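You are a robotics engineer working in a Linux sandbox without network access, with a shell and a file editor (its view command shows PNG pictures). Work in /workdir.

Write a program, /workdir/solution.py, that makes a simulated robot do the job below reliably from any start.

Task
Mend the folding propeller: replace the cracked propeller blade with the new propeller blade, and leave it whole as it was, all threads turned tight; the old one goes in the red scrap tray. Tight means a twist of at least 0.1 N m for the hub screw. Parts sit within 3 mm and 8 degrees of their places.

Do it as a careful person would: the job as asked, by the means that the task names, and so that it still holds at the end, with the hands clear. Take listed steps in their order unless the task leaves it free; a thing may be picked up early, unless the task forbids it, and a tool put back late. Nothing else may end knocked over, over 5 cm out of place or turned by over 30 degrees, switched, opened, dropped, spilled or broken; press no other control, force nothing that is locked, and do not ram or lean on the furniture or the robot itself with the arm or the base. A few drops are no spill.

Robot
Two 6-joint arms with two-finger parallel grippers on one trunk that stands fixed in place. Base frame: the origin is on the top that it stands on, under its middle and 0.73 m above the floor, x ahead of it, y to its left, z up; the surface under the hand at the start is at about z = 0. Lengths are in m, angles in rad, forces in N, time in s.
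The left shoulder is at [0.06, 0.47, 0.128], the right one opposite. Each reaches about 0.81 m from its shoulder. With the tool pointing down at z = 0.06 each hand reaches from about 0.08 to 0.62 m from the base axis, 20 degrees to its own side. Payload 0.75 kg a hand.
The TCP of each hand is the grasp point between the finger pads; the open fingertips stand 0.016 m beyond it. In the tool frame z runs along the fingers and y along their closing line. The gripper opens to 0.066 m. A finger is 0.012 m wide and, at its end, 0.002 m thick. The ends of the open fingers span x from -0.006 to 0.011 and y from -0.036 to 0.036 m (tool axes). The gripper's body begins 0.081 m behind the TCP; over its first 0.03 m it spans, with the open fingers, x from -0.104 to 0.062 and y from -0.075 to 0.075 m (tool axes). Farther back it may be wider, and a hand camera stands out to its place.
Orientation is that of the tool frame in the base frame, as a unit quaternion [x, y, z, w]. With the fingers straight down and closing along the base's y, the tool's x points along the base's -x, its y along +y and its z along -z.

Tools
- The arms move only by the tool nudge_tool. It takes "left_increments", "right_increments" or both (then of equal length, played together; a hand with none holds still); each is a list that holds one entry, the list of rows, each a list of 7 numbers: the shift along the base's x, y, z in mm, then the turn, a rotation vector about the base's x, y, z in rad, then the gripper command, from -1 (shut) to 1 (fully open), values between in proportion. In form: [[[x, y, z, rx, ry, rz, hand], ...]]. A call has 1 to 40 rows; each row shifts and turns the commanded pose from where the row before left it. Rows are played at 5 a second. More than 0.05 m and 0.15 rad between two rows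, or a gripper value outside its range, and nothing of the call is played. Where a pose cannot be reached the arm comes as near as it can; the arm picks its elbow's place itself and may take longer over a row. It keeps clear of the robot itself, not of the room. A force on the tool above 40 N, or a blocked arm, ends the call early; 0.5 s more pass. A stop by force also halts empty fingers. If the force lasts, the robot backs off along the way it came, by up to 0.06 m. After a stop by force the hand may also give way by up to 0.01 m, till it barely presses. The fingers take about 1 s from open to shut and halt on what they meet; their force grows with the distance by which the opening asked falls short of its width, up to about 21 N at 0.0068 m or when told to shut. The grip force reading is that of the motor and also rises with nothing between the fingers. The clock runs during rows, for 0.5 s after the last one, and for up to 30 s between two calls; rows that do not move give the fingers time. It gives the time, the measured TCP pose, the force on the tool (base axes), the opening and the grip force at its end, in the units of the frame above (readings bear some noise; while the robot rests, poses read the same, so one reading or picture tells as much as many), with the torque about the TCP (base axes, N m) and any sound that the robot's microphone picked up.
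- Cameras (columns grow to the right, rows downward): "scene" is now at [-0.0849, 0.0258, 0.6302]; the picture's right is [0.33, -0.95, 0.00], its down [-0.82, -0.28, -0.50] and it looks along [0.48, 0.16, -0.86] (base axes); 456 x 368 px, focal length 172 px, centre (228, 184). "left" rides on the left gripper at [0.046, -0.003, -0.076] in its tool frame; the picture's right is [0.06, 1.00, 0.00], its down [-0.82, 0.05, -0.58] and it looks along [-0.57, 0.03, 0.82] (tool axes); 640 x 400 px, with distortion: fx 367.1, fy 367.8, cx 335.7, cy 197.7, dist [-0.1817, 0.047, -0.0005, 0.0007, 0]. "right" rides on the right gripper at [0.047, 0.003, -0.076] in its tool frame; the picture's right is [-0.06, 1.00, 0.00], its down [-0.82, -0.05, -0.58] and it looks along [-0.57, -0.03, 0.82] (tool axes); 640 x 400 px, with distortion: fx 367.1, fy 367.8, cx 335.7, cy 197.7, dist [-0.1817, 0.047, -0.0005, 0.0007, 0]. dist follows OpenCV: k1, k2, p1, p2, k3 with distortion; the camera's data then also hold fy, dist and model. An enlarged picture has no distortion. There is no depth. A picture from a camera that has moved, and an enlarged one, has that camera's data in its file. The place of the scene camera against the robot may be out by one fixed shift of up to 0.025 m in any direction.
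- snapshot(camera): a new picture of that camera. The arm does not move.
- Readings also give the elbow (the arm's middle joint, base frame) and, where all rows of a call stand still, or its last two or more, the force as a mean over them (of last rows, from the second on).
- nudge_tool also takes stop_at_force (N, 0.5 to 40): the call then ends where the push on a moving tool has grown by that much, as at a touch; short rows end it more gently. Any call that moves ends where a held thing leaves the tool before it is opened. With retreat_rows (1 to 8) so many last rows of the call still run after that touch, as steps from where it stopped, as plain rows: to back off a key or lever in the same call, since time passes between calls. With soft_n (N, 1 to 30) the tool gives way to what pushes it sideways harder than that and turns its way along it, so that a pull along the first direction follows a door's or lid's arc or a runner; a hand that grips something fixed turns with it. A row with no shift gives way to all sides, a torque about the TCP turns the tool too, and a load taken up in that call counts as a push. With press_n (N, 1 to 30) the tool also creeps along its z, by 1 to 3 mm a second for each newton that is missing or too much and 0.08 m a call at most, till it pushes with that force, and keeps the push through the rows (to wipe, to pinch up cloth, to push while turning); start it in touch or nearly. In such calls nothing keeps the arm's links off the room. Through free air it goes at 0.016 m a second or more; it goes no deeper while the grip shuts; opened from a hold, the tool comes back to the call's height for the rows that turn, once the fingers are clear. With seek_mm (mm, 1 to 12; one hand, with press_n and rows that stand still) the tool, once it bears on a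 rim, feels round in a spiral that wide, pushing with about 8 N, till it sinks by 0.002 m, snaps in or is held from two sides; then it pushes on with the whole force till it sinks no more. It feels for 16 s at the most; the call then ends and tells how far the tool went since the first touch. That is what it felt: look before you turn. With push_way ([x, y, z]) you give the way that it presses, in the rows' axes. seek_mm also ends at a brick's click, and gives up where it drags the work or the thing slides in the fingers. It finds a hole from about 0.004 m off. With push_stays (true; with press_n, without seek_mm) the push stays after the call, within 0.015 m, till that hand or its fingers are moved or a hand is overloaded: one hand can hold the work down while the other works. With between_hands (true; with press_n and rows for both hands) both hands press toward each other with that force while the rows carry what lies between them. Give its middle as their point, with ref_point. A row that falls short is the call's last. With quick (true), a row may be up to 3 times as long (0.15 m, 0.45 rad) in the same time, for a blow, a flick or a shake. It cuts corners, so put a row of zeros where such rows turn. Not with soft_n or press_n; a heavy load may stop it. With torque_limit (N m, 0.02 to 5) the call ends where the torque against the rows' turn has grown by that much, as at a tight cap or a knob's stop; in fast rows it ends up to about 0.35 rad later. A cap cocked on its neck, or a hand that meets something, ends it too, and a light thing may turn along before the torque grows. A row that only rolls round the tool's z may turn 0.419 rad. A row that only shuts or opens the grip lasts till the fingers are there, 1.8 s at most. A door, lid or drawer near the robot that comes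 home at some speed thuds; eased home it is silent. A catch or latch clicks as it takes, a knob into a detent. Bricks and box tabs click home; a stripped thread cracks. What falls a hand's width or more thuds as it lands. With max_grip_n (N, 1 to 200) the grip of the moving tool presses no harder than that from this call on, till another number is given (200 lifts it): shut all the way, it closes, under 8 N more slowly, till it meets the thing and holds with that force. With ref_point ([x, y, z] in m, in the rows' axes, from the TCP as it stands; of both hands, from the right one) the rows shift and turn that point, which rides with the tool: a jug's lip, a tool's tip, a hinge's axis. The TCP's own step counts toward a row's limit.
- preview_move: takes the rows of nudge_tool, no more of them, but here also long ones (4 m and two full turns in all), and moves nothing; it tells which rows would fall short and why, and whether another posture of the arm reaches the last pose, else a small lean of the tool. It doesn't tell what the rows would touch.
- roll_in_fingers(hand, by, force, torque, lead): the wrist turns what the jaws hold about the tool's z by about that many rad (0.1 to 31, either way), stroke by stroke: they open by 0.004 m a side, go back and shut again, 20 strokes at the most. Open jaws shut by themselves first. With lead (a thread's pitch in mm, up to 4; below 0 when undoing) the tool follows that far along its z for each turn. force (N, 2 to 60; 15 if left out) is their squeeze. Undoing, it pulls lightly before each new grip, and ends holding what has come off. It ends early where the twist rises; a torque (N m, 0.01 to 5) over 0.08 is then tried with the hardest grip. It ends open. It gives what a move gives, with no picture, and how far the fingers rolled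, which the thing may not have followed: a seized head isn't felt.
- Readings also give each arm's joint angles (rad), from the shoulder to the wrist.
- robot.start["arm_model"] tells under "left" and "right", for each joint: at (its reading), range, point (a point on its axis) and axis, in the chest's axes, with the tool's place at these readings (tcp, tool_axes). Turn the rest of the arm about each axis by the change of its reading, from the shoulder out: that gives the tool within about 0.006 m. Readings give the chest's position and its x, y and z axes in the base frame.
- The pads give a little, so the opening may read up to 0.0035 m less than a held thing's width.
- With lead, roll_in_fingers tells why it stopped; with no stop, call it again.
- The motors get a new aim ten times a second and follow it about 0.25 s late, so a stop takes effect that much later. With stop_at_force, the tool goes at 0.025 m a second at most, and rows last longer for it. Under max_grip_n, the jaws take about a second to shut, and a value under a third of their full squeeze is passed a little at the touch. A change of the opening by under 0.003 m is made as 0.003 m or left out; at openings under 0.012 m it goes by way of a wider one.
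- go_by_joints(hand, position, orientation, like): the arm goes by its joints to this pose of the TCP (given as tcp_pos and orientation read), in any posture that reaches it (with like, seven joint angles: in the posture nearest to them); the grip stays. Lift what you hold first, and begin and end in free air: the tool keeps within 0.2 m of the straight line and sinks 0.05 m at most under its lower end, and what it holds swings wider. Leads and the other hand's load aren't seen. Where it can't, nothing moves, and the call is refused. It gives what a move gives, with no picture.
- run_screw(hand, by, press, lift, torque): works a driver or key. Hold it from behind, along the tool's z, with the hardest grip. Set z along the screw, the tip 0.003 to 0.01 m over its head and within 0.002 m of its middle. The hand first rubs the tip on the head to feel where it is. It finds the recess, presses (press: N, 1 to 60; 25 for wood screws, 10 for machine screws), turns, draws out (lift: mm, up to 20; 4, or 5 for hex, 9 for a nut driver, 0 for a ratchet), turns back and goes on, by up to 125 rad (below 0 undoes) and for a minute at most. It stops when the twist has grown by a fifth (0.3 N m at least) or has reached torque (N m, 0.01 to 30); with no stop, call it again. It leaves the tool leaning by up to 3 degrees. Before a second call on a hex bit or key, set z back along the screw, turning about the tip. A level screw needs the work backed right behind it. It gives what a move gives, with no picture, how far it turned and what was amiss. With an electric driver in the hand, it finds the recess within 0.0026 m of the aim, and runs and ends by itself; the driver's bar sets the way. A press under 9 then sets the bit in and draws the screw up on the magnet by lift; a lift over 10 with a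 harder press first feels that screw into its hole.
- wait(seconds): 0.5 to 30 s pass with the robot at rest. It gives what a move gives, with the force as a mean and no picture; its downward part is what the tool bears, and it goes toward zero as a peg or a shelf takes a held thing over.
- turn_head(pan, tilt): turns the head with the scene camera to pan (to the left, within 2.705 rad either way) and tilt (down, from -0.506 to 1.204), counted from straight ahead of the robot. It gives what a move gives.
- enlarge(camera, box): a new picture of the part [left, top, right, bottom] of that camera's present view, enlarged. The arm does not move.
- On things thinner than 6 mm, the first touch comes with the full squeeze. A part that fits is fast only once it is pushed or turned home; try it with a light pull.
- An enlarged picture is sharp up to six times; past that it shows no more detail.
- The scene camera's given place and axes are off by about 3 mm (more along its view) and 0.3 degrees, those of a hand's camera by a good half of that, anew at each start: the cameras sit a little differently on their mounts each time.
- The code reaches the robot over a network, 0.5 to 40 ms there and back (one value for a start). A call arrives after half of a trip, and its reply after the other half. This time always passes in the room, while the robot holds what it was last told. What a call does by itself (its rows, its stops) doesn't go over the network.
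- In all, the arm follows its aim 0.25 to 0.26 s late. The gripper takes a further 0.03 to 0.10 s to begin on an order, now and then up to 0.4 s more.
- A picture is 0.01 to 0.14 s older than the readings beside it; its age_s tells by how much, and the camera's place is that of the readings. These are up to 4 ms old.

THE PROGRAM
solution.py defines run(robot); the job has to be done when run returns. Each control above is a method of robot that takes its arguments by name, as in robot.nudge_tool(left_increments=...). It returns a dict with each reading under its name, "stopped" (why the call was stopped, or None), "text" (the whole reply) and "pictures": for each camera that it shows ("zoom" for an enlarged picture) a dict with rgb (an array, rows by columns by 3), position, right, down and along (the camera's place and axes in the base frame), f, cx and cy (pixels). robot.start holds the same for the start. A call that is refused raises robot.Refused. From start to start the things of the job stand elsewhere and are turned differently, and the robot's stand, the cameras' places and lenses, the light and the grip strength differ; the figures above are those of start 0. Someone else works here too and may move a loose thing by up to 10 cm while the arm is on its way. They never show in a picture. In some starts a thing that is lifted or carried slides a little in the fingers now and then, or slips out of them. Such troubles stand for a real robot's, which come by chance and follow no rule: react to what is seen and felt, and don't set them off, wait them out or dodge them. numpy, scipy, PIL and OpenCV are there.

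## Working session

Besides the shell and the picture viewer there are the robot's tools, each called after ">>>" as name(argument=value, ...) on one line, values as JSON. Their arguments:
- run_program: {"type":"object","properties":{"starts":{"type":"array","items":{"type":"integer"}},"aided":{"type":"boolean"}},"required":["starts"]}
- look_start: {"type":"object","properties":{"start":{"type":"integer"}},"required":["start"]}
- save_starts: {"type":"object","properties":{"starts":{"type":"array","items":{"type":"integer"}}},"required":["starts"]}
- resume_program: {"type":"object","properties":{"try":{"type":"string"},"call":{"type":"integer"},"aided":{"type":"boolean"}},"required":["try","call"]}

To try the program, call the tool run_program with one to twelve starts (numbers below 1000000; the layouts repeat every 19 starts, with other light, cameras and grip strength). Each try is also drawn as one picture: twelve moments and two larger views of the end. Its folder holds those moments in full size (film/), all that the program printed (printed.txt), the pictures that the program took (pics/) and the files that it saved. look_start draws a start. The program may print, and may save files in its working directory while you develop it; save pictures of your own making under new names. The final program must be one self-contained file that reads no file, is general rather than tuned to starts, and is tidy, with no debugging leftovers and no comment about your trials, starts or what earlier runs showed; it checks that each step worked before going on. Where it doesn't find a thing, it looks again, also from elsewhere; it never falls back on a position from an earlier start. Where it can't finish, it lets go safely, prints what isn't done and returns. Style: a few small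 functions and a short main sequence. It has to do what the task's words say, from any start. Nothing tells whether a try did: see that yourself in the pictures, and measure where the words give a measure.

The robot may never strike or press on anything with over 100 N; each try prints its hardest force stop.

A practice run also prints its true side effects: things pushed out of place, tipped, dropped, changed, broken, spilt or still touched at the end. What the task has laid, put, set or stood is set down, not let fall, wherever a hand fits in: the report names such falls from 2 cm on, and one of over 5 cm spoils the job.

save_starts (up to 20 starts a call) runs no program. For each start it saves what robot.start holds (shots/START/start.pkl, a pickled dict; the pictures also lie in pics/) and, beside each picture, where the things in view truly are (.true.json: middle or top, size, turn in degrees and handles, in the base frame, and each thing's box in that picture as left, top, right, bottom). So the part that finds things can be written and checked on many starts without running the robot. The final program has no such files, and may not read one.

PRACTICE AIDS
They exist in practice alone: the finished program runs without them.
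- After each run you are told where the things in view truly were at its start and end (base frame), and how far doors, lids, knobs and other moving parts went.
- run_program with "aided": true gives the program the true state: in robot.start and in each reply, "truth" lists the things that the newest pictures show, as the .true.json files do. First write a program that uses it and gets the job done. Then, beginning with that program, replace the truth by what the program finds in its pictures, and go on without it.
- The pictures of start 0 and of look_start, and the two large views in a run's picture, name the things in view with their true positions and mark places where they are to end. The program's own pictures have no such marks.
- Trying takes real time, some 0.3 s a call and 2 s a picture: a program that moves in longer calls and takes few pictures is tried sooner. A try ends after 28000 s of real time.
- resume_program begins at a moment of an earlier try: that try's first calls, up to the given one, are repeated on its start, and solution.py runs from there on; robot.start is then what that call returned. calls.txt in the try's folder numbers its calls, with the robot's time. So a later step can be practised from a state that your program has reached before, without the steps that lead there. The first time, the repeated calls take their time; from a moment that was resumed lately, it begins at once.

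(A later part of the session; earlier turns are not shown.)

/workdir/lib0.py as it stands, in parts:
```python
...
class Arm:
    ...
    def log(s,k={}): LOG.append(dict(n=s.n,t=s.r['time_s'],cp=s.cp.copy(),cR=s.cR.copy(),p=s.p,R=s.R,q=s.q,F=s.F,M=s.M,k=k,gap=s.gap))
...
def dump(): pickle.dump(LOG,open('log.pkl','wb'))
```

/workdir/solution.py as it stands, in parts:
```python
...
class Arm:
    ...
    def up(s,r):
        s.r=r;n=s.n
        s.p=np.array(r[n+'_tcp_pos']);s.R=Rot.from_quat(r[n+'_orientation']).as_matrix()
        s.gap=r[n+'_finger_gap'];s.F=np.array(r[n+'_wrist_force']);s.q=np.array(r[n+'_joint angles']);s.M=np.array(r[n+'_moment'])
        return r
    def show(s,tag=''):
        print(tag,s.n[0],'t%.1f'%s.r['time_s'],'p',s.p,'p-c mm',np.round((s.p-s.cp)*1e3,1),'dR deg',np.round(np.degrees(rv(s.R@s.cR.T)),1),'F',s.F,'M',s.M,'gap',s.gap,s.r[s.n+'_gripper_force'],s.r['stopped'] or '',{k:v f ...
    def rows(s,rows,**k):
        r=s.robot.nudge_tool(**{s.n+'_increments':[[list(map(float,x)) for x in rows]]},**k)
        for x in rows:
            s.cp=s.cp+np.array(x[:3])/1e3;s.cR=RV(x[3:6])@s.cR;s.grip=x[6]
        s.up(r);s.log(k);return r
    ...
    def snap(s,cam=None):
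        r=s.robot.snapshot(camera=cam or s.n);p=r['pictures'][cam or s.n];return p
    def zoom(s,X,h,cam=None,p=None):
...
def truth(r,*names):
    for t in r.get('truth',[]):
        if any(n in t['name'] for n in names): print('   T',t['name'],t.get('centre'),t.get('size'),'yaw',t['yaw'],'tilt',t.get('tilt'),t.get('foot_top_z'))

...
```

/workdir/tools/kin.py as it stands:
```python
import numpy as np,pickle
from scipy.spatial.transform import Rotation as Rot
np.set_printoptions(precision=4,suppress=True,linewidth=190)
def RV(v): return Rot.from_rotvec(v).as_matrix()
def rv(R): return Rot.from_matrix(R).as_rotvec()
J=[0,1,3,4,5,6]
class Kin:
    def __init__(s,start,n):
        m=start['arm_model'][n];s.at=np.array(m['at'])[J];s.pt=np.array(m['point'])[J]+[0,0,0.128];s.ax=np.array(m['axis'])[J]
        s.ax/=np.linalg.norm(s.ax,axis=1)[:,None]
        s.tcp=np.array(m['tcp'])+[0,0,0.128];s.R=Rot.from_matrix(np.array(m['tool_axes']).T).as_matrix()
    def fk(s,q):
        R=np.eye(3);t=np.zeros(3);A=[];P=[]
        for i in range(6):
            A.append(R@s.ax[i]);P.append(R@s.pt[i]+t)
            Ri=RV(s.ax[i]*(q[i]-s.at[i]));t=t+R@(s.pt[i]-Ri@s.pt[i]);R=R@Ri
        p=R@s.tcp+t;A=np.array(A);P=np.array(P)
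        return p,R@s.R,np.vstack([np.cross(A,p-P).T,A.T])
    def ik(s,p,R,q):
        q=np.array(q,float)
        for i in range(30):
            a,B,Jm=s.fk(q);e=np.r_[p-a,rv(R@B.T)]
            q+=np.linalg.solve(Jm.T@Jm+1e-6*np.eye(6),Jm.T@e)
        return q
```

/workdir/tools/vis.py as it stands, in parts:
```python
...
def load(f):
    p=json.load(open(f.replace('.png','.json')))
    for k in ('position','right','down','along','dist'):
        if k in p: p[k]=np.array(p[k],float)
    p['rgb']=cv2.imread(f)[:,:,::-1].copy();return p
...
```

View /tmp/m.png

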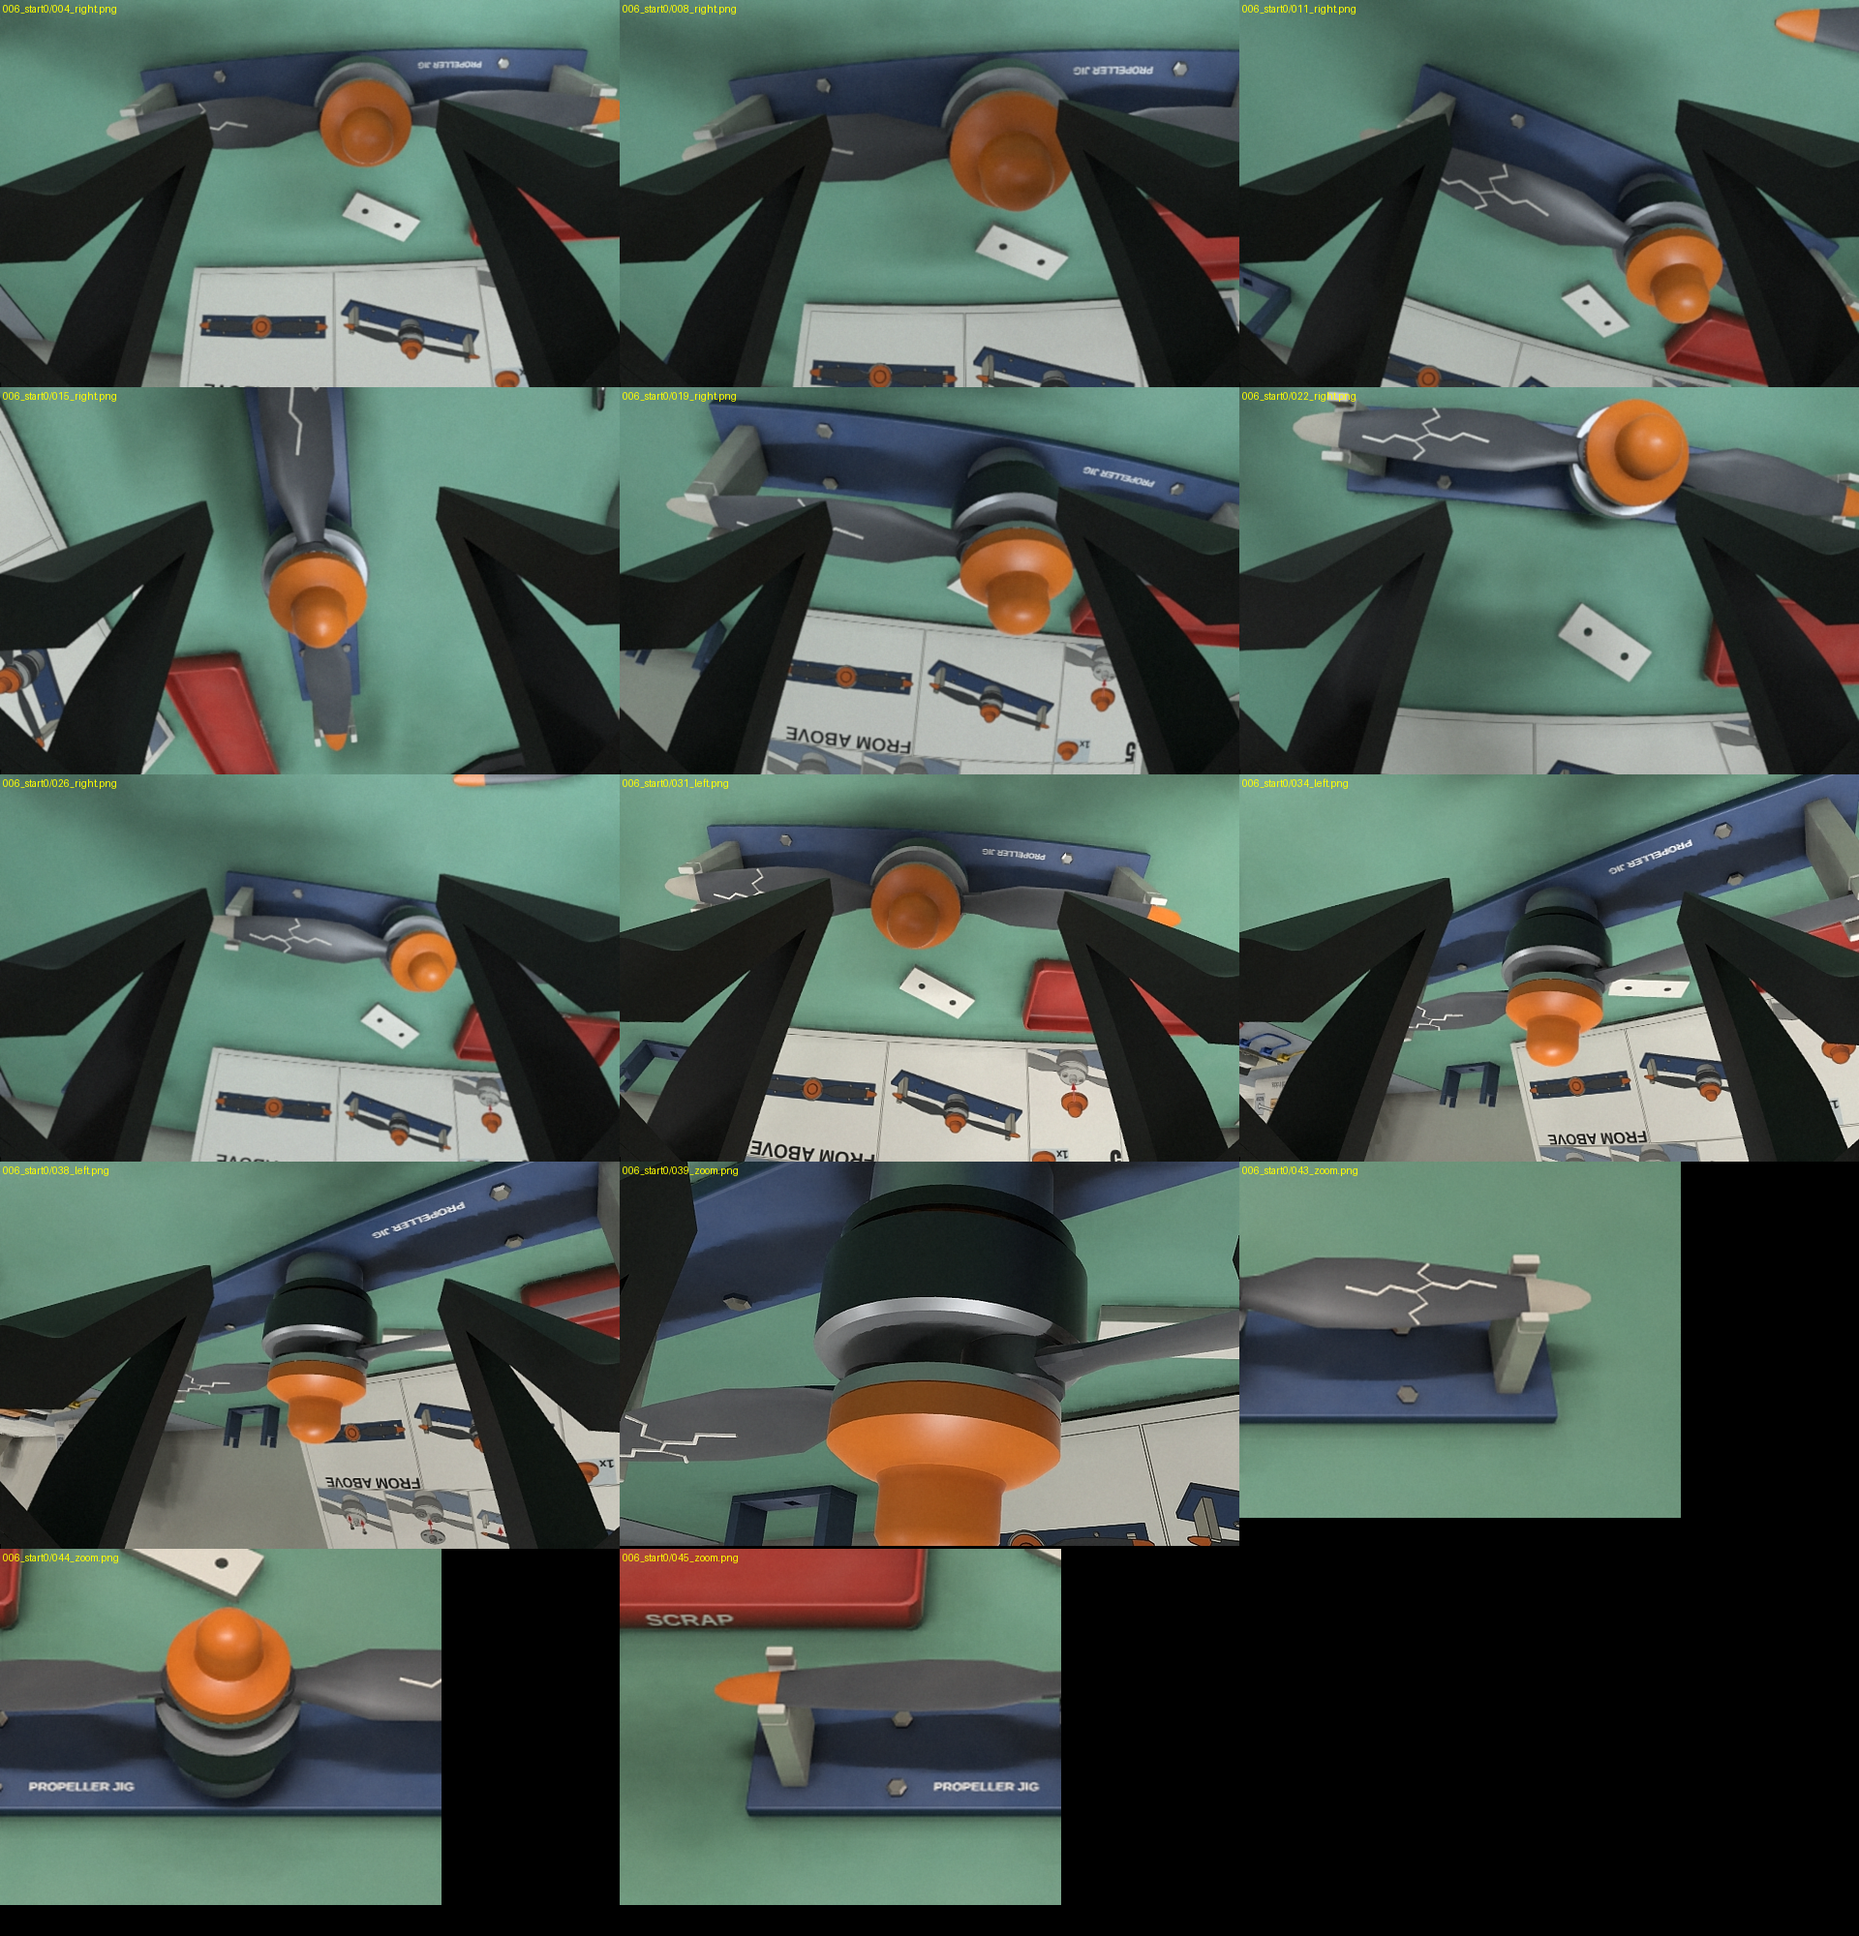

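```bash
cd /workdir; cat > tools/ef.py <<'EOF'
import numpy as np,cv2,json
from scipy.spatial.transform import Rotation as Rot
from scipy.optimize import least_squares
from scipy.ndimage import map_coordinates
np.set_printoptions(precision=4,suppress=True,linewidth=190)
def RV(v): return Rot.from_rotvec(v).as_matrix()
def rv(R): return Rot.from_matrix(R).as_rotvec()
def pose(p,R=np.eye(3)):
    T=np.eye(4);T[:3,:3]=R;T[:3,3]=p;return T
def apply(T,X): return X@T[:3,:3].T+T[:3,3]
inv=np.linalg.inv
class View:
    def __init__(s,p):
        if isinstance(p,str):
            f=p;p=json.load(open(f.replace('.png','.json')));p['rgb']=cv2.imread(f)[:,:,::-1].copy();s.name=f
        s.rgb=p['rgb'];s.f=np.array([p['f'],p.get('fy',p['f'])]);s.c=np.array([p['cx'],p['cy']])-0.5;s.dist=p.get('dist')
        s.T=pose(p['position'],Rot.from_matrix(np.array([p['right'],p['down'],p['along']]).T).as_matrix());s.T0=s.T.copy()
        im=cv2.GaussianBlur(s.rgb.astype(np.float32),(0,0),0.8);r,g,b=im.transpose(2,0,1);t=r+g+b+40
        s.ch=dict(orange=np.clip((r-np.maximum(g,b))/t*4,0,1),blue=np.clip((b-g)/t*6,-.4,.4),solid=-np.clip((g-np.maximum(r,b))/t*10,0,.8),light=np.log(t),dark=-np.log(t))
    def pix(s,P):
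        x=P[...,:2]/np.maximum(P[...,2:],1e-3)
        if s.dist is not None:
            k1,k2,p1,p2,_=s.dist;r2=(x*x).sum(-1,keepdims=True);a,b=x[...,:1],x[...,1:]
            x=x*(1+k1*r2+k2*r2*r2)+np.concatenate([2*p1*a*b+p2*(r2+2*a*a),p1*(r2+2*b*b)+2*p2*a*b],-1)
        return x*s.f+s.c
    def proj(s,X,T=None): return s.pix(apply(inv(s.T if T is None else T),np.asarray(X,float)))
    def ray(s,uv):
        x=(np.array(uv,float)-s.c)/s.f
        if s.dist is not None: x=cv2.undistortPoints(np.array([[x]]),np.eye(3),np.array(s.dist,float))[0,0]
        return s.T[:3,:3]@np.r_[x,1]
    def back(s,uv,z):
        d=s.ray(uv);return s.T[:3,3]+d*(z-s.T[2,3])/d[2]
def lathe(prof,c=(0,0),n=48):
    a=np.arange(n)*2*np.pi/n
    return np.vstack([np.c_[c[0]+r*np.cos(a),c[1]+r*np.sin(a),np.full(n,z)] for r,z in prof])/1e3
def box(x0,x1,y0,y1,z0,z1): return np.array([[x,y,z] for x in (x0,x1) for y in (y0,y1) for z in (z0,z1)])/1e3
def outline(v,V,T,step=5):
    """returns index pairs, weights, normals"""
    P=apply(inv(v.T)@T,V);x=(P[:,:2]/np.maximum(P[:,2:],.01)*v.f).astype(np.float32)
    h=cv2.convexHull(x,returnPoints=False).ravel();x=x[h]
    d=np.roll(x,-1,0)-x;L=np.linalg.norm(d,axis=1)+1e-9;c=np.r_[0,np.cumsum(L)]
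    n=int(np.clip(c[-1]/step,12,300));sv=(np.arange(n)+.5)*c[-1]/n;i=np.searchsorted(c,sv)-1;w=((sv-c[i])/L[i])[:,None]
    A,B=h[i],np.roll(h,-1)[i]
    Q=P[A]*(1-w)+P[B]*w;u=v.pix(Q);t=v.pix(Q+(P[B]-P[A])*1e-3)-u;t/=np.linalg.norm(t,axis=1,keepdims=True)+1e-12
    ok=(Q[:,2]>.02)&(np.abs(Q[:,:2]/Q[:,2:]).max(1)<1.3)&(u>2).all(1)&(u<np.array(v.rgb.shape[1::-1])-3).all(1)
    return A[ok],B[ok],w[ok],u[ok],np.c_[t[:,1],-t[:,0]][ok]
def edges(v,ch,u,n,reach,least=0.06):
    s=np.arange(-reach-1,reach+1.01,.5);g=u[:,None]+s[None,:,None]*n[:,None]
    pr=map_coordinates(v.ch['light' if ch=='any' else ch],[g[...,1],g[...,0]],order=1,mode='nearest')
    d=pr[:,:-4]-pr[:,4:];s=s[2:-2]
    if ch=='any': d=np.abs(d)
    k=np.clip((d*(1-.4*(s/reach)**2)).argmax(1),1,len(s)-2);i=np.arange(len(u));a,b,c=d[i,k-1],d[i,k],d[i,k+1]
    off=s[k]+.5*np.clip(.5*(a-c)/np.minimum(a-2*b+c,-1e-9),-1,1)
    return u+n*off[:,None],(b>least)&(np.abs(s[k])<reach-.6)
def draw(v,parts,T,sc=1,col=(255,255,0)):
    im=cv2.resize(v.rgb,None,fx=sc,fy=sc,interpolation=cv2.INTER_CUBIC)
    for V,ch in parts:
        for u in outline(v,V,T)[3]: cv2.circle(im,tuple(int(a) for a in ((u+.5)*sc-.5)*16),10,col,-1,cv2.LINE_AA,4)
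    return im
def tile(ims,cols,out):
    h=max(m.shape[0] for m in ims);w=max(m.shape[1] for m in ims)
    W=np.zeros((h*((len(ims)+cols-1)//cols),w*cols,3),np.uint8)
    for i,m in enumerate(ims): W[i//cols*h:i//cols*h+m.shape[0],i%cols*w:i%cols*w+m.shape[1]]=m
    cv2.imwrite(out,W[:,:,::-1])
def bundle(views,model,d0,free,T,reaches,sig=(.03,.15),dsig=3.,verbose=True,fixed=()):
    """model(dims,view)->parts ; refine camera poses and free dims"""
    d=dict(d0)
    for reach in reaches:
        obs=[]
        for vi,v in enumerate(views):
            for pi,(V,ch) in enumerate(model(d,v)):
                A,B,w,u,n=outline(v,V,T)
                if len(u)==0: continue
                e,ok=edges(v,ch,u,n,reach*max(1,v.f[0]/900))
                obs.append((vi,pi,A[ok],B[ok],w[ok],e[ok],n[ok]))
        def cams(x): return [pose(v.T[:3,3]+x[6*i:6*i+3],RV(x[6*i+3:6*i+6])@v.T[:3,:3]) for i,v in enumerate(views)]
        nv=6*len(views)
        def res(x):
            dd=dict(d);dd.update({k:d[k]+x[nv+j]*1e3 for j,k in enumerate(free)});Ts=cams(x);M=[model(dd,v) for v in views];r=[]
            for vi,pi,A,B,w,e,n in obs:
                V=M[vi][pi][0];r.append(((views[vi].proj(apply(T,V[A]*(1-w)+V[B]*w),Ts[vi])-e)*n).sum(1)/max(1,views[vi].f[0]/900))
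            return np.concatenate(r)
        x=np.zeros(nv+len(free));r=res(x);Jm=np.array([(res(x+e*1e-6)-r)/1e-6 for e in np.eye(len(x))]).T
        P=np.r_[np.concatenate([np.repeat([1/sig[0],1/sig[1]],3)*(1e4 if i in fixed else 1) for i in range(len(views))]),np.full(len(free),1e3/dsig)]**2
        for it in range(12):
            rr=r+Jm@x;c=max(reach/4*0.8**it,.5);W=1/(1+(rr/c)**2)**2
            x=-np.linalg.solve(Jm.T@(Jm*W[:,None])+np.diag(P),Jm.T@(W*r))
        for v,Tn in zip(views,cams(x)): v.T=Tn
        d.update({k:d[k]+x[nv+j]*1e3 for j,k in enumerate(free)})
        rr=r+Jm@x
    if verbose: print('inl',(np.abs(rr)<1).mean().round(2),'med',np.median(np.abs(rr)).round(2),{k:round(float(d[k]),2) for k in free})
    return d
def pnp(v,X,U):
    r=least_squares(lambda x:np.r_[(v.proj(X,pose(v.T0[:3,3]+x[:3],RV(x[3:])@v.T0[:3,:3]))-U).ravel(),x[:3]/.02,x[3:]/.08],np.zeros(6));x=r.x
    v.T=pose(v.T0[:3,3]+x[:3],RV(x[3:])@v.T0[:3,:3]);return np.abs(r.fun).max()
def err(v): return np.round((v.T[:3,3]-v.T0[:3,3])*1e3,1),np.round(np.degrees(rv(v.T[:3,:3]@v.T0[:3,:3].T)),2)
EOF
cat > t1.py <<'EOF'
import sys;sys.path.insert(0,'tools')
from ef import *
import pickle
H=pose([.305,0,0])
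c,s=np.cos(np.radians(-120)),np.sin(np.radians(-120))
BL=inv(H)@pose([.43,.017,0],RV([0,0,np.radians(-120)]))
d0=dict(bx=35,by=180,bz=8,ox=24,oy=110,oz=11,br=5,r1=27.5,z1=76.5,z2=84,r2=14,z3=90,z4=102,r5=12,z5=107,r6=7,z6=111,hs=18,hr=3.3,kx=0,ky=0,ka=0,kh=7,mr=32,m0=35,m1=56)
def model(d,v):
    K=BL@pose([d['kx']/1e3,d['ky']/1e3,0],RV([0,0,d['ka']/100]))
    P=[(box(-d['bx'],d['bx'],-d['by'],d['by'],0,d['bz']),'blue'),
       (lathe([(d['r1'],d['z1']),(d['r1'],d['z2']),(d['r2'],d['z3'])]),'orange'),
       (lathe([(d['r2'],d['z3']),(d['r2'],d['z4']),(d['r5'],d['z5']),(d['r6'],d['z6']),(2,112)]),'orange'),
       (apply(K,box(-35,35,-15,15,d['kh'],d['kh'])),'light'),(lathe([(d['mr'],d['m0']),(d['mr'],d['m1'])]),'dark')]
    P+=[(lathe([(d['br'],d['oz'])],(a*d['ox'],b*d['oy'])),'light') for a in (-1,1) for b in (-1,1)]
    P+=[(apply(K,lathe([(d['hr'],d['kh'])],(a*d['hs'],0))),'dark') for a in (-1,1)]
    return P
k=1920/1882
def g(i,u,v): return (u*k-640*(i%3),v*k-400*(i//3))
pts=dict(h1=apply(BL,np.array([.018,0,.007])),h2=apply(BL,np.array([-.018,0,.007])),nr=[-.024,-.11,.011],nl=[-.024,.11,.011],fr=[.024,-.11,.011],fl=[.024,.11,.011],cr=[-.035,-.18,.008],cl=[-.035,.18,.008],dome=[0,0,.098],tr=[0,-.186,.067],tl=[0,.186,.067])
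man={'004_right':dict(h1=(370,214),h2=(402,228),nr=(222,77),nl=(510,64),cr=(143,73),cl=(594,52),dome=(373,140),tr=(108,133)),
'008_right':dict(h1=(1015,249),h2=(1054,265),nr=(833,87),nl=(1194,70),cr=(739,82),dome=(1029,173)),
'011_right':dict(h1=(1605,306),h2=(1627,327),nr=(1537,122),cr=(1442,67),cl=(1862,249),dome=(1701,300)),
'015_right':dict(nl=(352,656),cl=(365,701),dome=(323,627),tl=(341,759)),
'019_right':dict(nr=(835,436),fr=(841,489),nl=(1192,495),cr=(717,412),dome=(1031,611),tr=(675,511)),
'022_right':dict(h1=(1607,639),h2=(1644,664),fr=(1462,488),dome=(1667,450),tr=(1309,432)),
'026_right':dict(h1=(385,1033),h2=(405,1046),nr=(301,904),cr=(230,884),dome=(432,984)),
'031_left':dict(h1=(933,998),h2=(964,1015),nr=(796,850),nl=(1080,869),cr=(717,837),cl=(1164,866),dome=(923,932),tr=(673,897),tl=(1196,931)),
'034_left':dict(h1=(1649,1000),h2=(1691,1001),nl=(1745,841),fl=(1757,890),fr=(1480,978),dome=(1571,1051)),
'038_left':dict(nl=(506,1207),fl=(520,1256),fr=(232,1342),dome=(318,1434))}
views=[]
for i,(f,m) in enumerate(man.items()):
    v=View(f'runs/006_start0/pics/{f}.png');e=pnp(v,apply(H,np.array([pts[a] for a in m])),np.array([g(i,*m[a]) for a in m]));views.append(v)
free=[a for a in d0 if a not in ('r1','z1')]
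d=bundle(views,model,d0,[],H,[10,8])
d=bundle(views,model,d,free,H,[8,6,5,4,3,3,2,2,2])
for v in views: print(v.name[-13:],*err(v))
tile([draw(views[i],model(d,0),H,1.4) for i in (0,2,4,9)],2,'/tmp/m.png')
pickle.dump((d,[v.T for v in views]),open('/tmp/t1.pkl','wb'))
EOF
time python3 t1.py
```

```text
inl 0.44 med 1.39 {}
inl 0.89 med 0.23 {'bx': 31.7, 'by': 185.25, 'bz': 4.03, 'ox': 21.07, 'oy': 112.88, 'oz': 8.04, 'br': 4.16, 'z2': 82.77, 'r2': 14.22, 'z3': 90.17, 'z4': 101.45, 'r5': 11.87, 'z5': 108.2, 'r6': 6.84, 'z6': 111.29, 'hs': 18.16, 'hr': 2.58, 'kx': -0.22, 'ky': -0.14, 'ka': 0.63, 'kh': 4.68, 'mr': 33.32, 'm0': 35.82, 'm1': 53.76}
004_right.png [17. -9. 11.] [-2.71  4.3  -1.  ]
008_right.png [14.6 -9.1  9.1] [-2.54  4.2  -1.31]
011_right.png [11.9 -9.9 10.8] [-2.65  4.03 -1.5 ]
015_right.png [ 10.4 -10.9   8.4] [-2.32  3.89 -1.28]
019_right.png [ 12.1 -11.1   7.6] [-2.59  3.07 -2.7 ]
022_right.png [ 7.3 -8.8 -6.4] [-3.98  2.21  0.99]
026_right.png [ 15.8 -11.1  14.1] [-2.62  4.25 -0.62]
/031_left.png [ 0.2 -1.4  7. ] [-1.43  1.85  0.46]
/034_left.png [-5.6  1.1  3.5] [-1.79  1.7   0.52]
/038_left.png [-8.7 -3.   4.1] [-0.52  1.55  1.7 ]
real	0m8.388s
user	0m9.504s
sys	0m0.188s
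```

View /tmp/m.png

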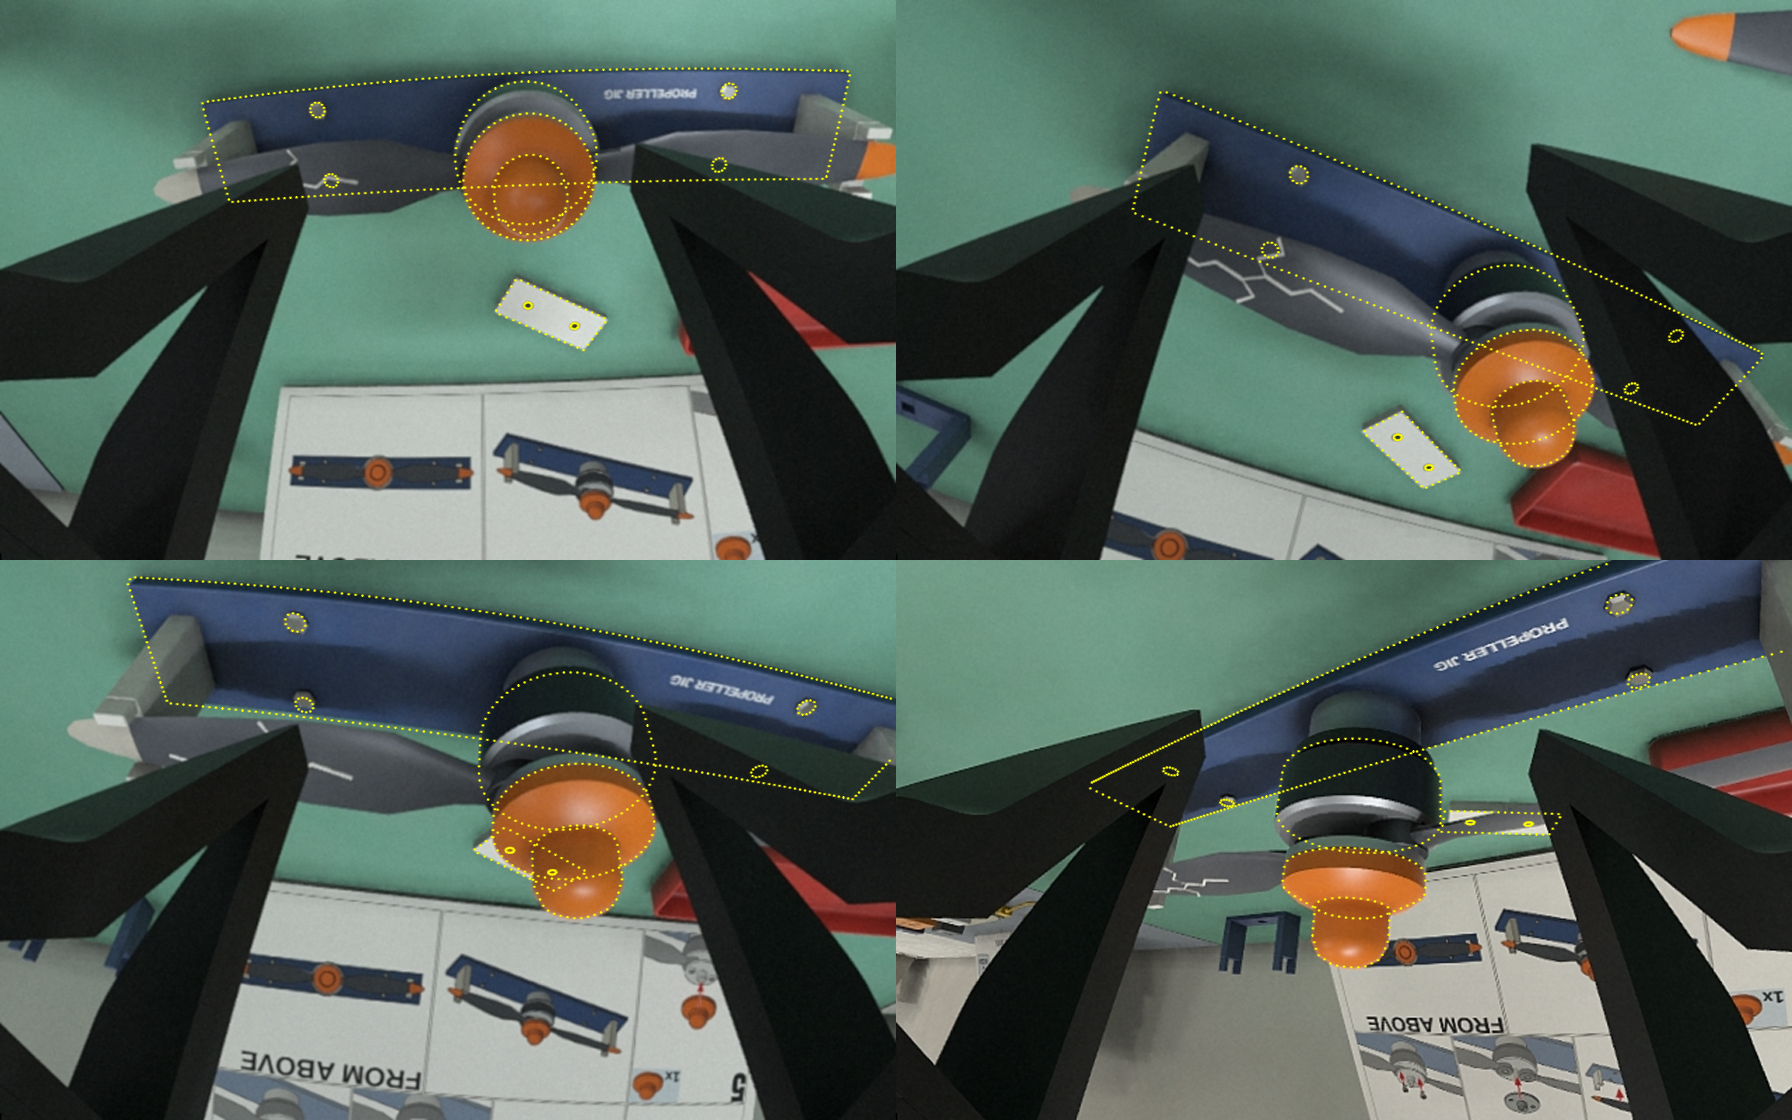

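```bash
cd /workdir; cat >> t1.py <<'EOF'
d.update(by=180,kh=7,bz=6,oy=110,r1=27)
free=[a for a in d0 if a not in ('by','kh')]
d=bundle(views,model,d,free,H,[8,6,5,4,3,3,2,2,2])
from kin import Kin,J
st=pickle.load(open('shots/0/start.pkl','rb'));K=Kin(st,'right')
L=[l for l in pickle.load(open('runs/006_start0/log.pkl','rb')) if 'pic' in l and l['n']=='right']
def res(x,mode):
    r=[]
    for l,v in zip(L,views):
        q=l['q'][J];p,R,Jm=K.fk(q);g=Jm[2]
        p2,R2,_=K.fk(q+x[:6]+mode*x[9:15]*g)
        T=pose(p2,R2)@pose(x[6:9])@inv(pose(p,R))@v.T0
        r.append(np.r_[(T[:3,3]-v.T[:3,3])*1e3,np.degrees(rv(T[:3,:3]@v.T[:3,:3].T))*3])
    return np.r_[np.ravel(r),x[:6]/.05,x[6:9]/.002,x[9:]/.1]
for mode in (0,1):
    r=least_squares(res,np.zeros(15),args=(mode,));print(np.degrees(r.x[:6]),r.x[6:9]*1e3,r.x[9:]);print(np.round(r.fun[:42].reshape(-1,6)/[1,1,1,3,3,3],1))
EOF
python3 t1.py | tail -19
```

```text
/034_left.png [-5.6  1.1  3.5] [-1.79  1.7   0.52]
/038_left.png [-8.7 -3.   4.1] [-0.52  1.55  1.7 ]
inl 0.92 med 0.18 {'bx': 29.69, 'bz': 6.19, 'ox': 19.4, 'oy': 110.1, 'oz': 8.42, 'br': 4.32, 'r1': 26.58, 'z1': 74.21, 'z2': 82.1, 'r2': 15.06, 'z3': 89.13, 'z4': 93.16, 'r5': 11.31, 'z5': 106.17, 'r6': 6.43, 'z6': 109.18, 'hs': 17.91, 'hr': 2.61, 'kx': 0.26, 'ky': -0.79, 'ka': 0.06, 'mr': 32.45, 'm0': 34.89, 'm1': 53.05}
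[-1.8535  0.7362 -1.0769  1.554   3.9059 -0.5542] [-2.5516 -1.9854 -0.0252] [0. 0. 0. 0. 0. 0.]
[[-0.8 -2.  -2.1 -0.  -0.1  0. ]
 [-0.7 -2.  -1.8  0.  -0.1  0. ]
 [-0.6  1.3 -0.2 -0.2  0.  -0.1]
 [ 0.7  0.8  1.1 -0.2 -0.   0.1]
 [ 0.4  1.5 -0.4 -0.5  0.1 -0.2]
 [ 2.2  0.6  3.8  0.8 -0.5 -0.3]
 [-1.5  0.9 -0.5 -0.1 -0.1 -0.1]]
[-1.9102  0.1159  1.8065  1.585   3.835  -0.6507] [-2.3648 -1.556   0.0715] [-0.     -0.019   0.1628 -0.0208  0.0438 -0.    ]
[[-0.7 -2.  -2.3  0.  -0.1  0.1]
 [-0.7 -2.1 -1.9  0.  -0.1  0.1]
 [-0.9  0.8  0.  -0.1  0.  -0. ]
 [ 0.5  0.1  1.3 -0.2 -0.   0.1]
 [ 0.5  2.1  0.6 -0.2  0.1 -0.2]
 [ 2.3  0.6  2.1  0.4 -0.2 -0.3]
 [-1.7  0.6  0.1  0.  -0.1 -0. ]]
```

```bash
cd /workdir
cat > lib1.py <<'EOF'
import numpy as np, cv2, pickle
from scipy.spatial.transform import Rotation as Rot
from scipy.ndimage import map_coordinates
np.set_printoptions(precision=4,suppress=True,linewidth=170)
inv=np.linalg.inv
def RV(v): return Rot.from_rotvec(v).as_matrix()
def rv(R): return Rot.from_matrix(R).as_rotvec()
def Rz(a): return RV([0,0,a])
def Ry(a): return RV([0,a,0])
def pose(p,R=np.eye(3)):
    T=np.eye(4);T[:3,:3]=R;T[:3,3]=p;return T
def apply(T,X): return np.asarray(X,float)@T[:3,:3].T+T[:3,3]
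def diff(A,B): return np.r_[A[:3,3]-B[:3,3],rv(A[:3,:3]@B[:3,:3].T)]
def moved(T,d): return pose(T[:3,3]+d[:3],RV(d[3:])@T[:3,:3])
def up(T,mm): return pose(np.array([0,0,mm])/1e3)@T
def pr(d): return str(np.round(np.r_[d[:3]*1e3,np.degrees(d[3:])],1))
DOWN=np.diag([-1.,1,-1])
class View:
    def __init__(s,p):
        s.rgb=p['rgb'];s.f=np.array([p['f'],p.get('fy',p['f'])]);s.c=np.array([p['cx'],p['cy']])-0.5;s.dist=p.get('dist')
        s.T=pose(p['position'],Rot.from_matrix(np.array([p['right'],p['down'],p['along']]).T).as_matrix());s.T0=s.T.copy()
        im=cv2.GaussianBlur(s.rgb.astype(np.float32),(0,0),0.8);r,g,b=im.transpose(2,0,1);t=r+g+b+40
        s.ch=dict(orange=np.clip((r-np.maximum(g,b))/t*4,0,1),blue=np.clip((b-g)/t*6,-.4,.4),solid=-np.clip((g-np.maximum(r,b))/t*10,0,.8),light=np.log(t),dark=-np.log(t))
    def pix(s,P):
        x=P[...,:2]/np.maximum(P[...,2:],1e-3)
        if s.dist is not None:
            k1,k2,p1,p2,_=s.dist;r2=(x*x).sum(-1,keepdims=True);a,b=x[...,:1],x[...,1:]
            x=x*(1+k1*r2+k2*r2*r2)+np.concatenate([2*p1*a*b+p2*(r2+2*a*a),p1*(r2+2*b*b)+2*p2*a*b],-1)
        return x*s.f+s.c
    def proj(s,X,T=None): return s.pix(apply(inv(s.T if T is None else T),X))
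def lathe(prof,c=(0,0),n=48):
    a=np.arange(n)*2*np.pi/n
    return np.vstack([np.c_[c[0]+r*np.cos(a),c[1]+r*np.sin(a),np.full(n,z)] for r,z in prof])/1e3
def box(x0,x1,y0,y1,z0,z1): return np.array([[x,y,z] for x in (x0,x1) for y in (y0,y1) for z in (z0,z1)])/1e3
def outline(v,V,step=5):
    P=apply(inv(v.T),V);x=(P[:,:2]/np.maximum(P[:,2:],.01)*v.f).astype(np.float32)
    h=cv2.convexHull(x,returnPoints=False).ravel();x=x[h]
    d=np.roll(x,-1,0)-x;L=np.linalg.norm(d,axis=1)+1e-9;c=np.r_[0,np.cumsum(L)]
    n=int(np.clip(c[-1]/step,12,300));sv=(np.arange(n)+.5)*c[-1]/n;i=np.searchsorted(c,sv)-1;w=((sv-c[i])/L[i])[:,None]
    A,B=h[i],np.roll(h,-1)[i]
    Q=P[A]*(1-w)+P[B]*w;u=v.pix(Q);t=v.pix(Q+(P[B]-P[A])*1e-3)-u;t/=np.linalg.norm(t,axis=1,keepdims=True)+1e-12
    ok=(Q[:,2]>.02)&(np.abs(Q[:,:2]/Q[:,2:]).max(1)<1.3)&(u>2).all(1)&(u<np.array(v.rgb.shape[1::-1])-3).all(1)
    return apply(v.T,Q[ok]),u[ok],np.c_[t[:,1],-t[:,0]][ok]
def edges(v,ch,u,n,reach,least=0.06):
    s=np.arange(-reach-1,reach+1.01,.5);g=u[:,None]+s[None,:,None]*n[:,None]
    p=map_coordinates(v.ch['light' if ch=='any' else ch],[g[...,1],g[...,0]],order=1,mode='nearest')
    d=p[:,:-4]-p[:,4:];s=s[2:-2]
    if ch=='any': d=np.abs(d)
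    k=np.clip((d*(1-.4*(s/reach)**2)).argmax(1),1,len(s)-2);i=np.arange(len(u));a,b,c=d[i,k-1],d[i,k],d[i,k+1]
    off=s[k]+.5*np.clip(.5*(a-c)/np.minimum(a-2*b+c,-1e-9),-1,1)
    return u+n*off[:,None],(b>least)&(np.abs(s[k])<reach-.6)
def fit_camera(v,parts,reaches=(12,8,5,3,2),sig=(.004,.01)):
    T0=v.T.copy();P=np.diag(np.repeat([1/sig[0],1/sig[1]],3)**2)*10
    for reach in reaches:
        X,E,N=[],[],[]
        for V,ch in parts:
            x,u,n=outline(v,V)
            if len(u):
                e,ok=edges(v,ch,u,n,reach);X.append(x[ok]);E.append(e[ok]);N.append(n[ok])
        X,E,N=map(np.vstack,(X,E,N))
        res=lambda d:((v.proj(X,moved(v.T,d))-E)*N).sum(1)
        r=res(np.zeros(6));J=np.array([(res(e*1e-6)-r)/1e-6 for e in np.eye(6)]).T;d=np.zeros(6);d0=diff(v.T,T0)
        for it in range(10):
            W=1/(1+((r+J@d)/max(reach/2*.8**it,.5))**2)**2
            d=-np.linalg.solve(J.T@(J*W[:,None])+P,J.T@(W*r)+P@d0)
        v.T=moved(v.T,d)
    return int((np.abs(r+J@d)<.8).sum()),len(r)
NS=[0]
def save(v,parts=(),name='o'):
    im=v.rgb.copy()
    for V,ch in parts:
        for u in outline(v,V)[1]: cv2.circle(im,tuple(int(a*16) for a in u),8,(255,255,0),-1,cv2.LINE_AA,4)
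    NS[0]+=1;cv2.imwrite('v%03d_%s.png'%(NS[0],name),im[:,:,::-1])
JJ=[0,1,3,4,5,6]
class Hand:
    def __init__(s,robot,name,model):
        s.robot=robot;s.n=name;m=model[name]
        s.at=np.array(m['at'])[JJ];s.pt=np.array(m['point'])[JJ]+[0,0,.128];s.ax=np.array(m['axis'])[JJ];s.ax/=np.linalg.norm(s.ax,axis=1)[:,None]
        s.tool=pose(np.array(m['tcp'])+[0,0,.128],Rot.from_matrix(np.array(m['tool_axes']).T).as_matrix())
        s.off=np.zeros(6);s.band=np.array([3,13,9,3,5,3])/1e3;s.lead=np.zeros(6);s.grip=1;s.take(robot.start);s.mount=np.zeros(3)
    def fk(s,q,jac=False):
        T=np.eye(4);A=[];P=[]
        for i in range(6):
            A.append(T[:3,:3]@s.ax[i]);P.append(apply(T,s.pt[i]));R=RV(s.ax[i]*(q[i]-s.at[i]));T=T@pose(s.pt[i]-R@s.pt[i],R)
        T=T@s.tool;A=np.array(A)
        return (T,np.vstack([np.cross(A,T[:3,3]-np.array(P)).T,A.T])) if jac else T
    def ik(s,T,q):
        for i in range(40):
            B,J=s.fk(q,True);e=diff(T,B)
            if np.abs(e).max()<1e-6: break
            d=np.linalg.solve(J.T@J+1e-5*np.eye(6),J.T@e);q=q+d/max(1,np.abs(d).max()/.3)
        return q
    def take(s,r):
        s.r=r;n=s.n;s.read=pose(r[n+'_tcp_pos'],Rot.from_quat(r[n+'_orientation']).as_matrix())
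        s.q=s.ik(s.read,np.array(r[n+'_joint angles'])[JJ]);s.gap=r[n+'_finger_gap'];s.F=np.array(r[n+'_wrist_force']);s.M=np.array(r[n+'_moment']);return r
    @property
    def T(s): return s.fk(s.q+s.off)
    def play(s,qs,grip=None,hold=0,**k):
        s.grip=s.grip if grip is None else grip
        q=s.q;lead=s.lead;c0=q+lead*s.band;A=s.fk(c0);rows=[]
        for qn in qs:
            lead=np.clip(lead+(qn-q)/.0006,-1,1);q=qn;c=q+lead*s.band;B=s.fk(c);d=diff(B,A);A=B
            rows.append([*map(float,d[:3]*1e3),*map(float,d[3:]),float(s.grip)])
        rows+=[[0]*6+[float(s.grip)]]*hold
        for i in range(0,len(rows),40): r=s.take(s.robot.nudge_tool(**{s.n+'_increments':[rows[i:i+40]]},**k))
        s.lag=c-s.q;s.lead=np.clip(s.lag/s.band,-1,1)
        if r['stopped']: s.lead=np.zeros(6)
        return r
    def path(s,T,step):
        A=s.T;d=diff(T,A);n=int(max(1,np.ceil(np.linalg.norm(d[:3])/step),np.ceil(np.linalg.norm(d[3:])/.11)));q=s.q+s.off;qs=[]
        for i in range(n): q=s.ik(moved(A,d*(i+1)/n),q);qs.append(q-s.off)
        return qs
    def go(s,T,step=.025,tol=None,**k):
        r=s.play(s.path(T,step),**k)
        for i in range(6 if tol else 0):
            e=diff(T,s.T)
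            if np.linalg.norm(e*[1,1,.5,.03,.03,.03])<tol/1e3: break
            r=s.play(s.path(T,step))
        return r
    def raw(s,rows,**k):
        s.grip=rows[-1][6];s.lead=np.zeros(6);return s.take(s.robot.nudge_tool(**{s.n+'_increments':[[list(map(float,x)) for x in rows]]},**k))
    def jaw(s,w,**k):
        s.grip=float(np.clip(w/33-1,-1,1));return s.take(s.robot.nudge_tool(**{s.n+'_increments':[[[0]*6+[s.grip]]]},**k))
    def view(s,X=None,size=None):
        if X is None: p=s.robot.snapshot(camera=s.n)['pictures'][s.n]
        else:
            v=View(s.robot.start['pictures'][s.n]) if not hasattr(s,'v0') else s.v0
            u=v.proj(X,s.T@s.cam);h=size/1e3*367/np.linalg.norm(X-(s.T@s.cam)[:3,3]);h=np.array([h,h*.625]);u=np.clip(u,h,[640,400]-h)
            p=s.robot.enlarge(camera=s.n,box=[int(a) for a in np.r_[u-h,u+h]])['pictures']['zoom']
        v=View(p)
        if X is None: s.v0=v
        if not hasattr(s,'cam'): s.cam=pose(s.mount)@inv(s.read)@v.T0
        s.q=s.ik(v.T0@inv(s.cam)@pose(s.mount),s.q)
        v.T=s.T@s.cam;return v
    def locate(s,parts,name='o',v=None,**k):
        v=v or s.view();T0=s.T;n=fit_camera(v,parts,**k);T=v.T@inv(s.cam);s.off=s.ik(T,s.q+s.off)-s.q
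        print('  locate',name,n,pr(diff(T,T0)));save(v,parts,name);return v
    def show(s,tag='',T=None):
        print(tag,s.n[0],'t%.0f'%s.r['time_s'],pr(diff(s.T,T if T is not None else pose([0,0,0],DOWN))),'F',s.F,'M',s.M,'gap',s.gap,s.r[s.n+'_gripper_force'],s.r['stopped'] or '',{k:v for k,v in s.r.items() if 'sound' in k or 'heard' in k or 'micro' in k} or '')
def truth(robot,*names):
    for t in robot.snapshot(camera='scene').get('truth',[]):
        if any(n in t['name'] for n in names): print('   T',t['name'],t.get('centre'),t.get('size'),'yaw',t['yaw'],'tilt',t.get('tilt'),t.get('foot_top_z'))
def at(T,parts): return [(apply(T,V),c) for V,c in parts]
BASE=[(box(-30,30,-180,180,0,6),'blue'),(lathe([(32.5,35),(32.5,53)]),'dark')]+[(lathe([(4.3,8.4)],(a*19.5,b*110)),'light') for a in (-1,1) for b in (-1,1)]
CAP=[(lathe([(26.7,75),(26.7,82.3),(14.5,89.3)]),'orange'),(lathe([(14,89),(14,100),(11.4,106.2),(6.5,109.3),(2,111)]),'orange')]
def keep(*hands):
    pickle.dump([{k:v for k,v in h.__dict__.items() if k not in ('robot','r','v0')} for h in hands],open('state.pkl','wb'))
def restore(robot,f):
    hs=[]
    for d in pickle.load(open(f,'rb')):
        h=Hand.__new__(Hand);h.__dict__.update(d);h.robot=robot;h.take(robot.start);h.view();hs.append(h)
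    return hs
def tool(x,y,z,yaw=0,pitch=0): return pose(np.array([x,y,z])/1e3,Rz(yaw)@Ry(pitch)@DOWN)
EOF
cat > e.py <<'EOF'
def run(robot):
    L=Hand(robot,'left',robot.start['arm_model']);R=Hand(robot,'right',robot.start['arm_model'])
    L.view();R.view();print(R.cam)
    R.off=np.radians([-1.85,.74,-1.08,1.55,3.9,-.55])
    H=pose([.305,0,0]);M=at(H,BASE+CAP)
    L.go(tool(250,280,250))
    robot.turn_head(pan=0,tilt=1.0)
    for x,z in ((-30,180),(-10,150),(0,140),(0,125),(0,108)):
        T=H@tool(x,0,z);R.go(T,tol=.5);R.show('go',T);R.locate(M)
        R.go(T,tol=.5);R.show('go',T);R.locate(M)
    R.jaw(0);R.show('shut',T);R.locate(M)
    keep(L,R)
    for z in (5,10,15,20,30):
        R.go(up(T,z),step=.003);R.show('pull',T);truth(robot,'cap')
    R.locate(at(H,BASE))
EOF
cat lib1.py e.py > solution.py
```

```text
(no output)
```

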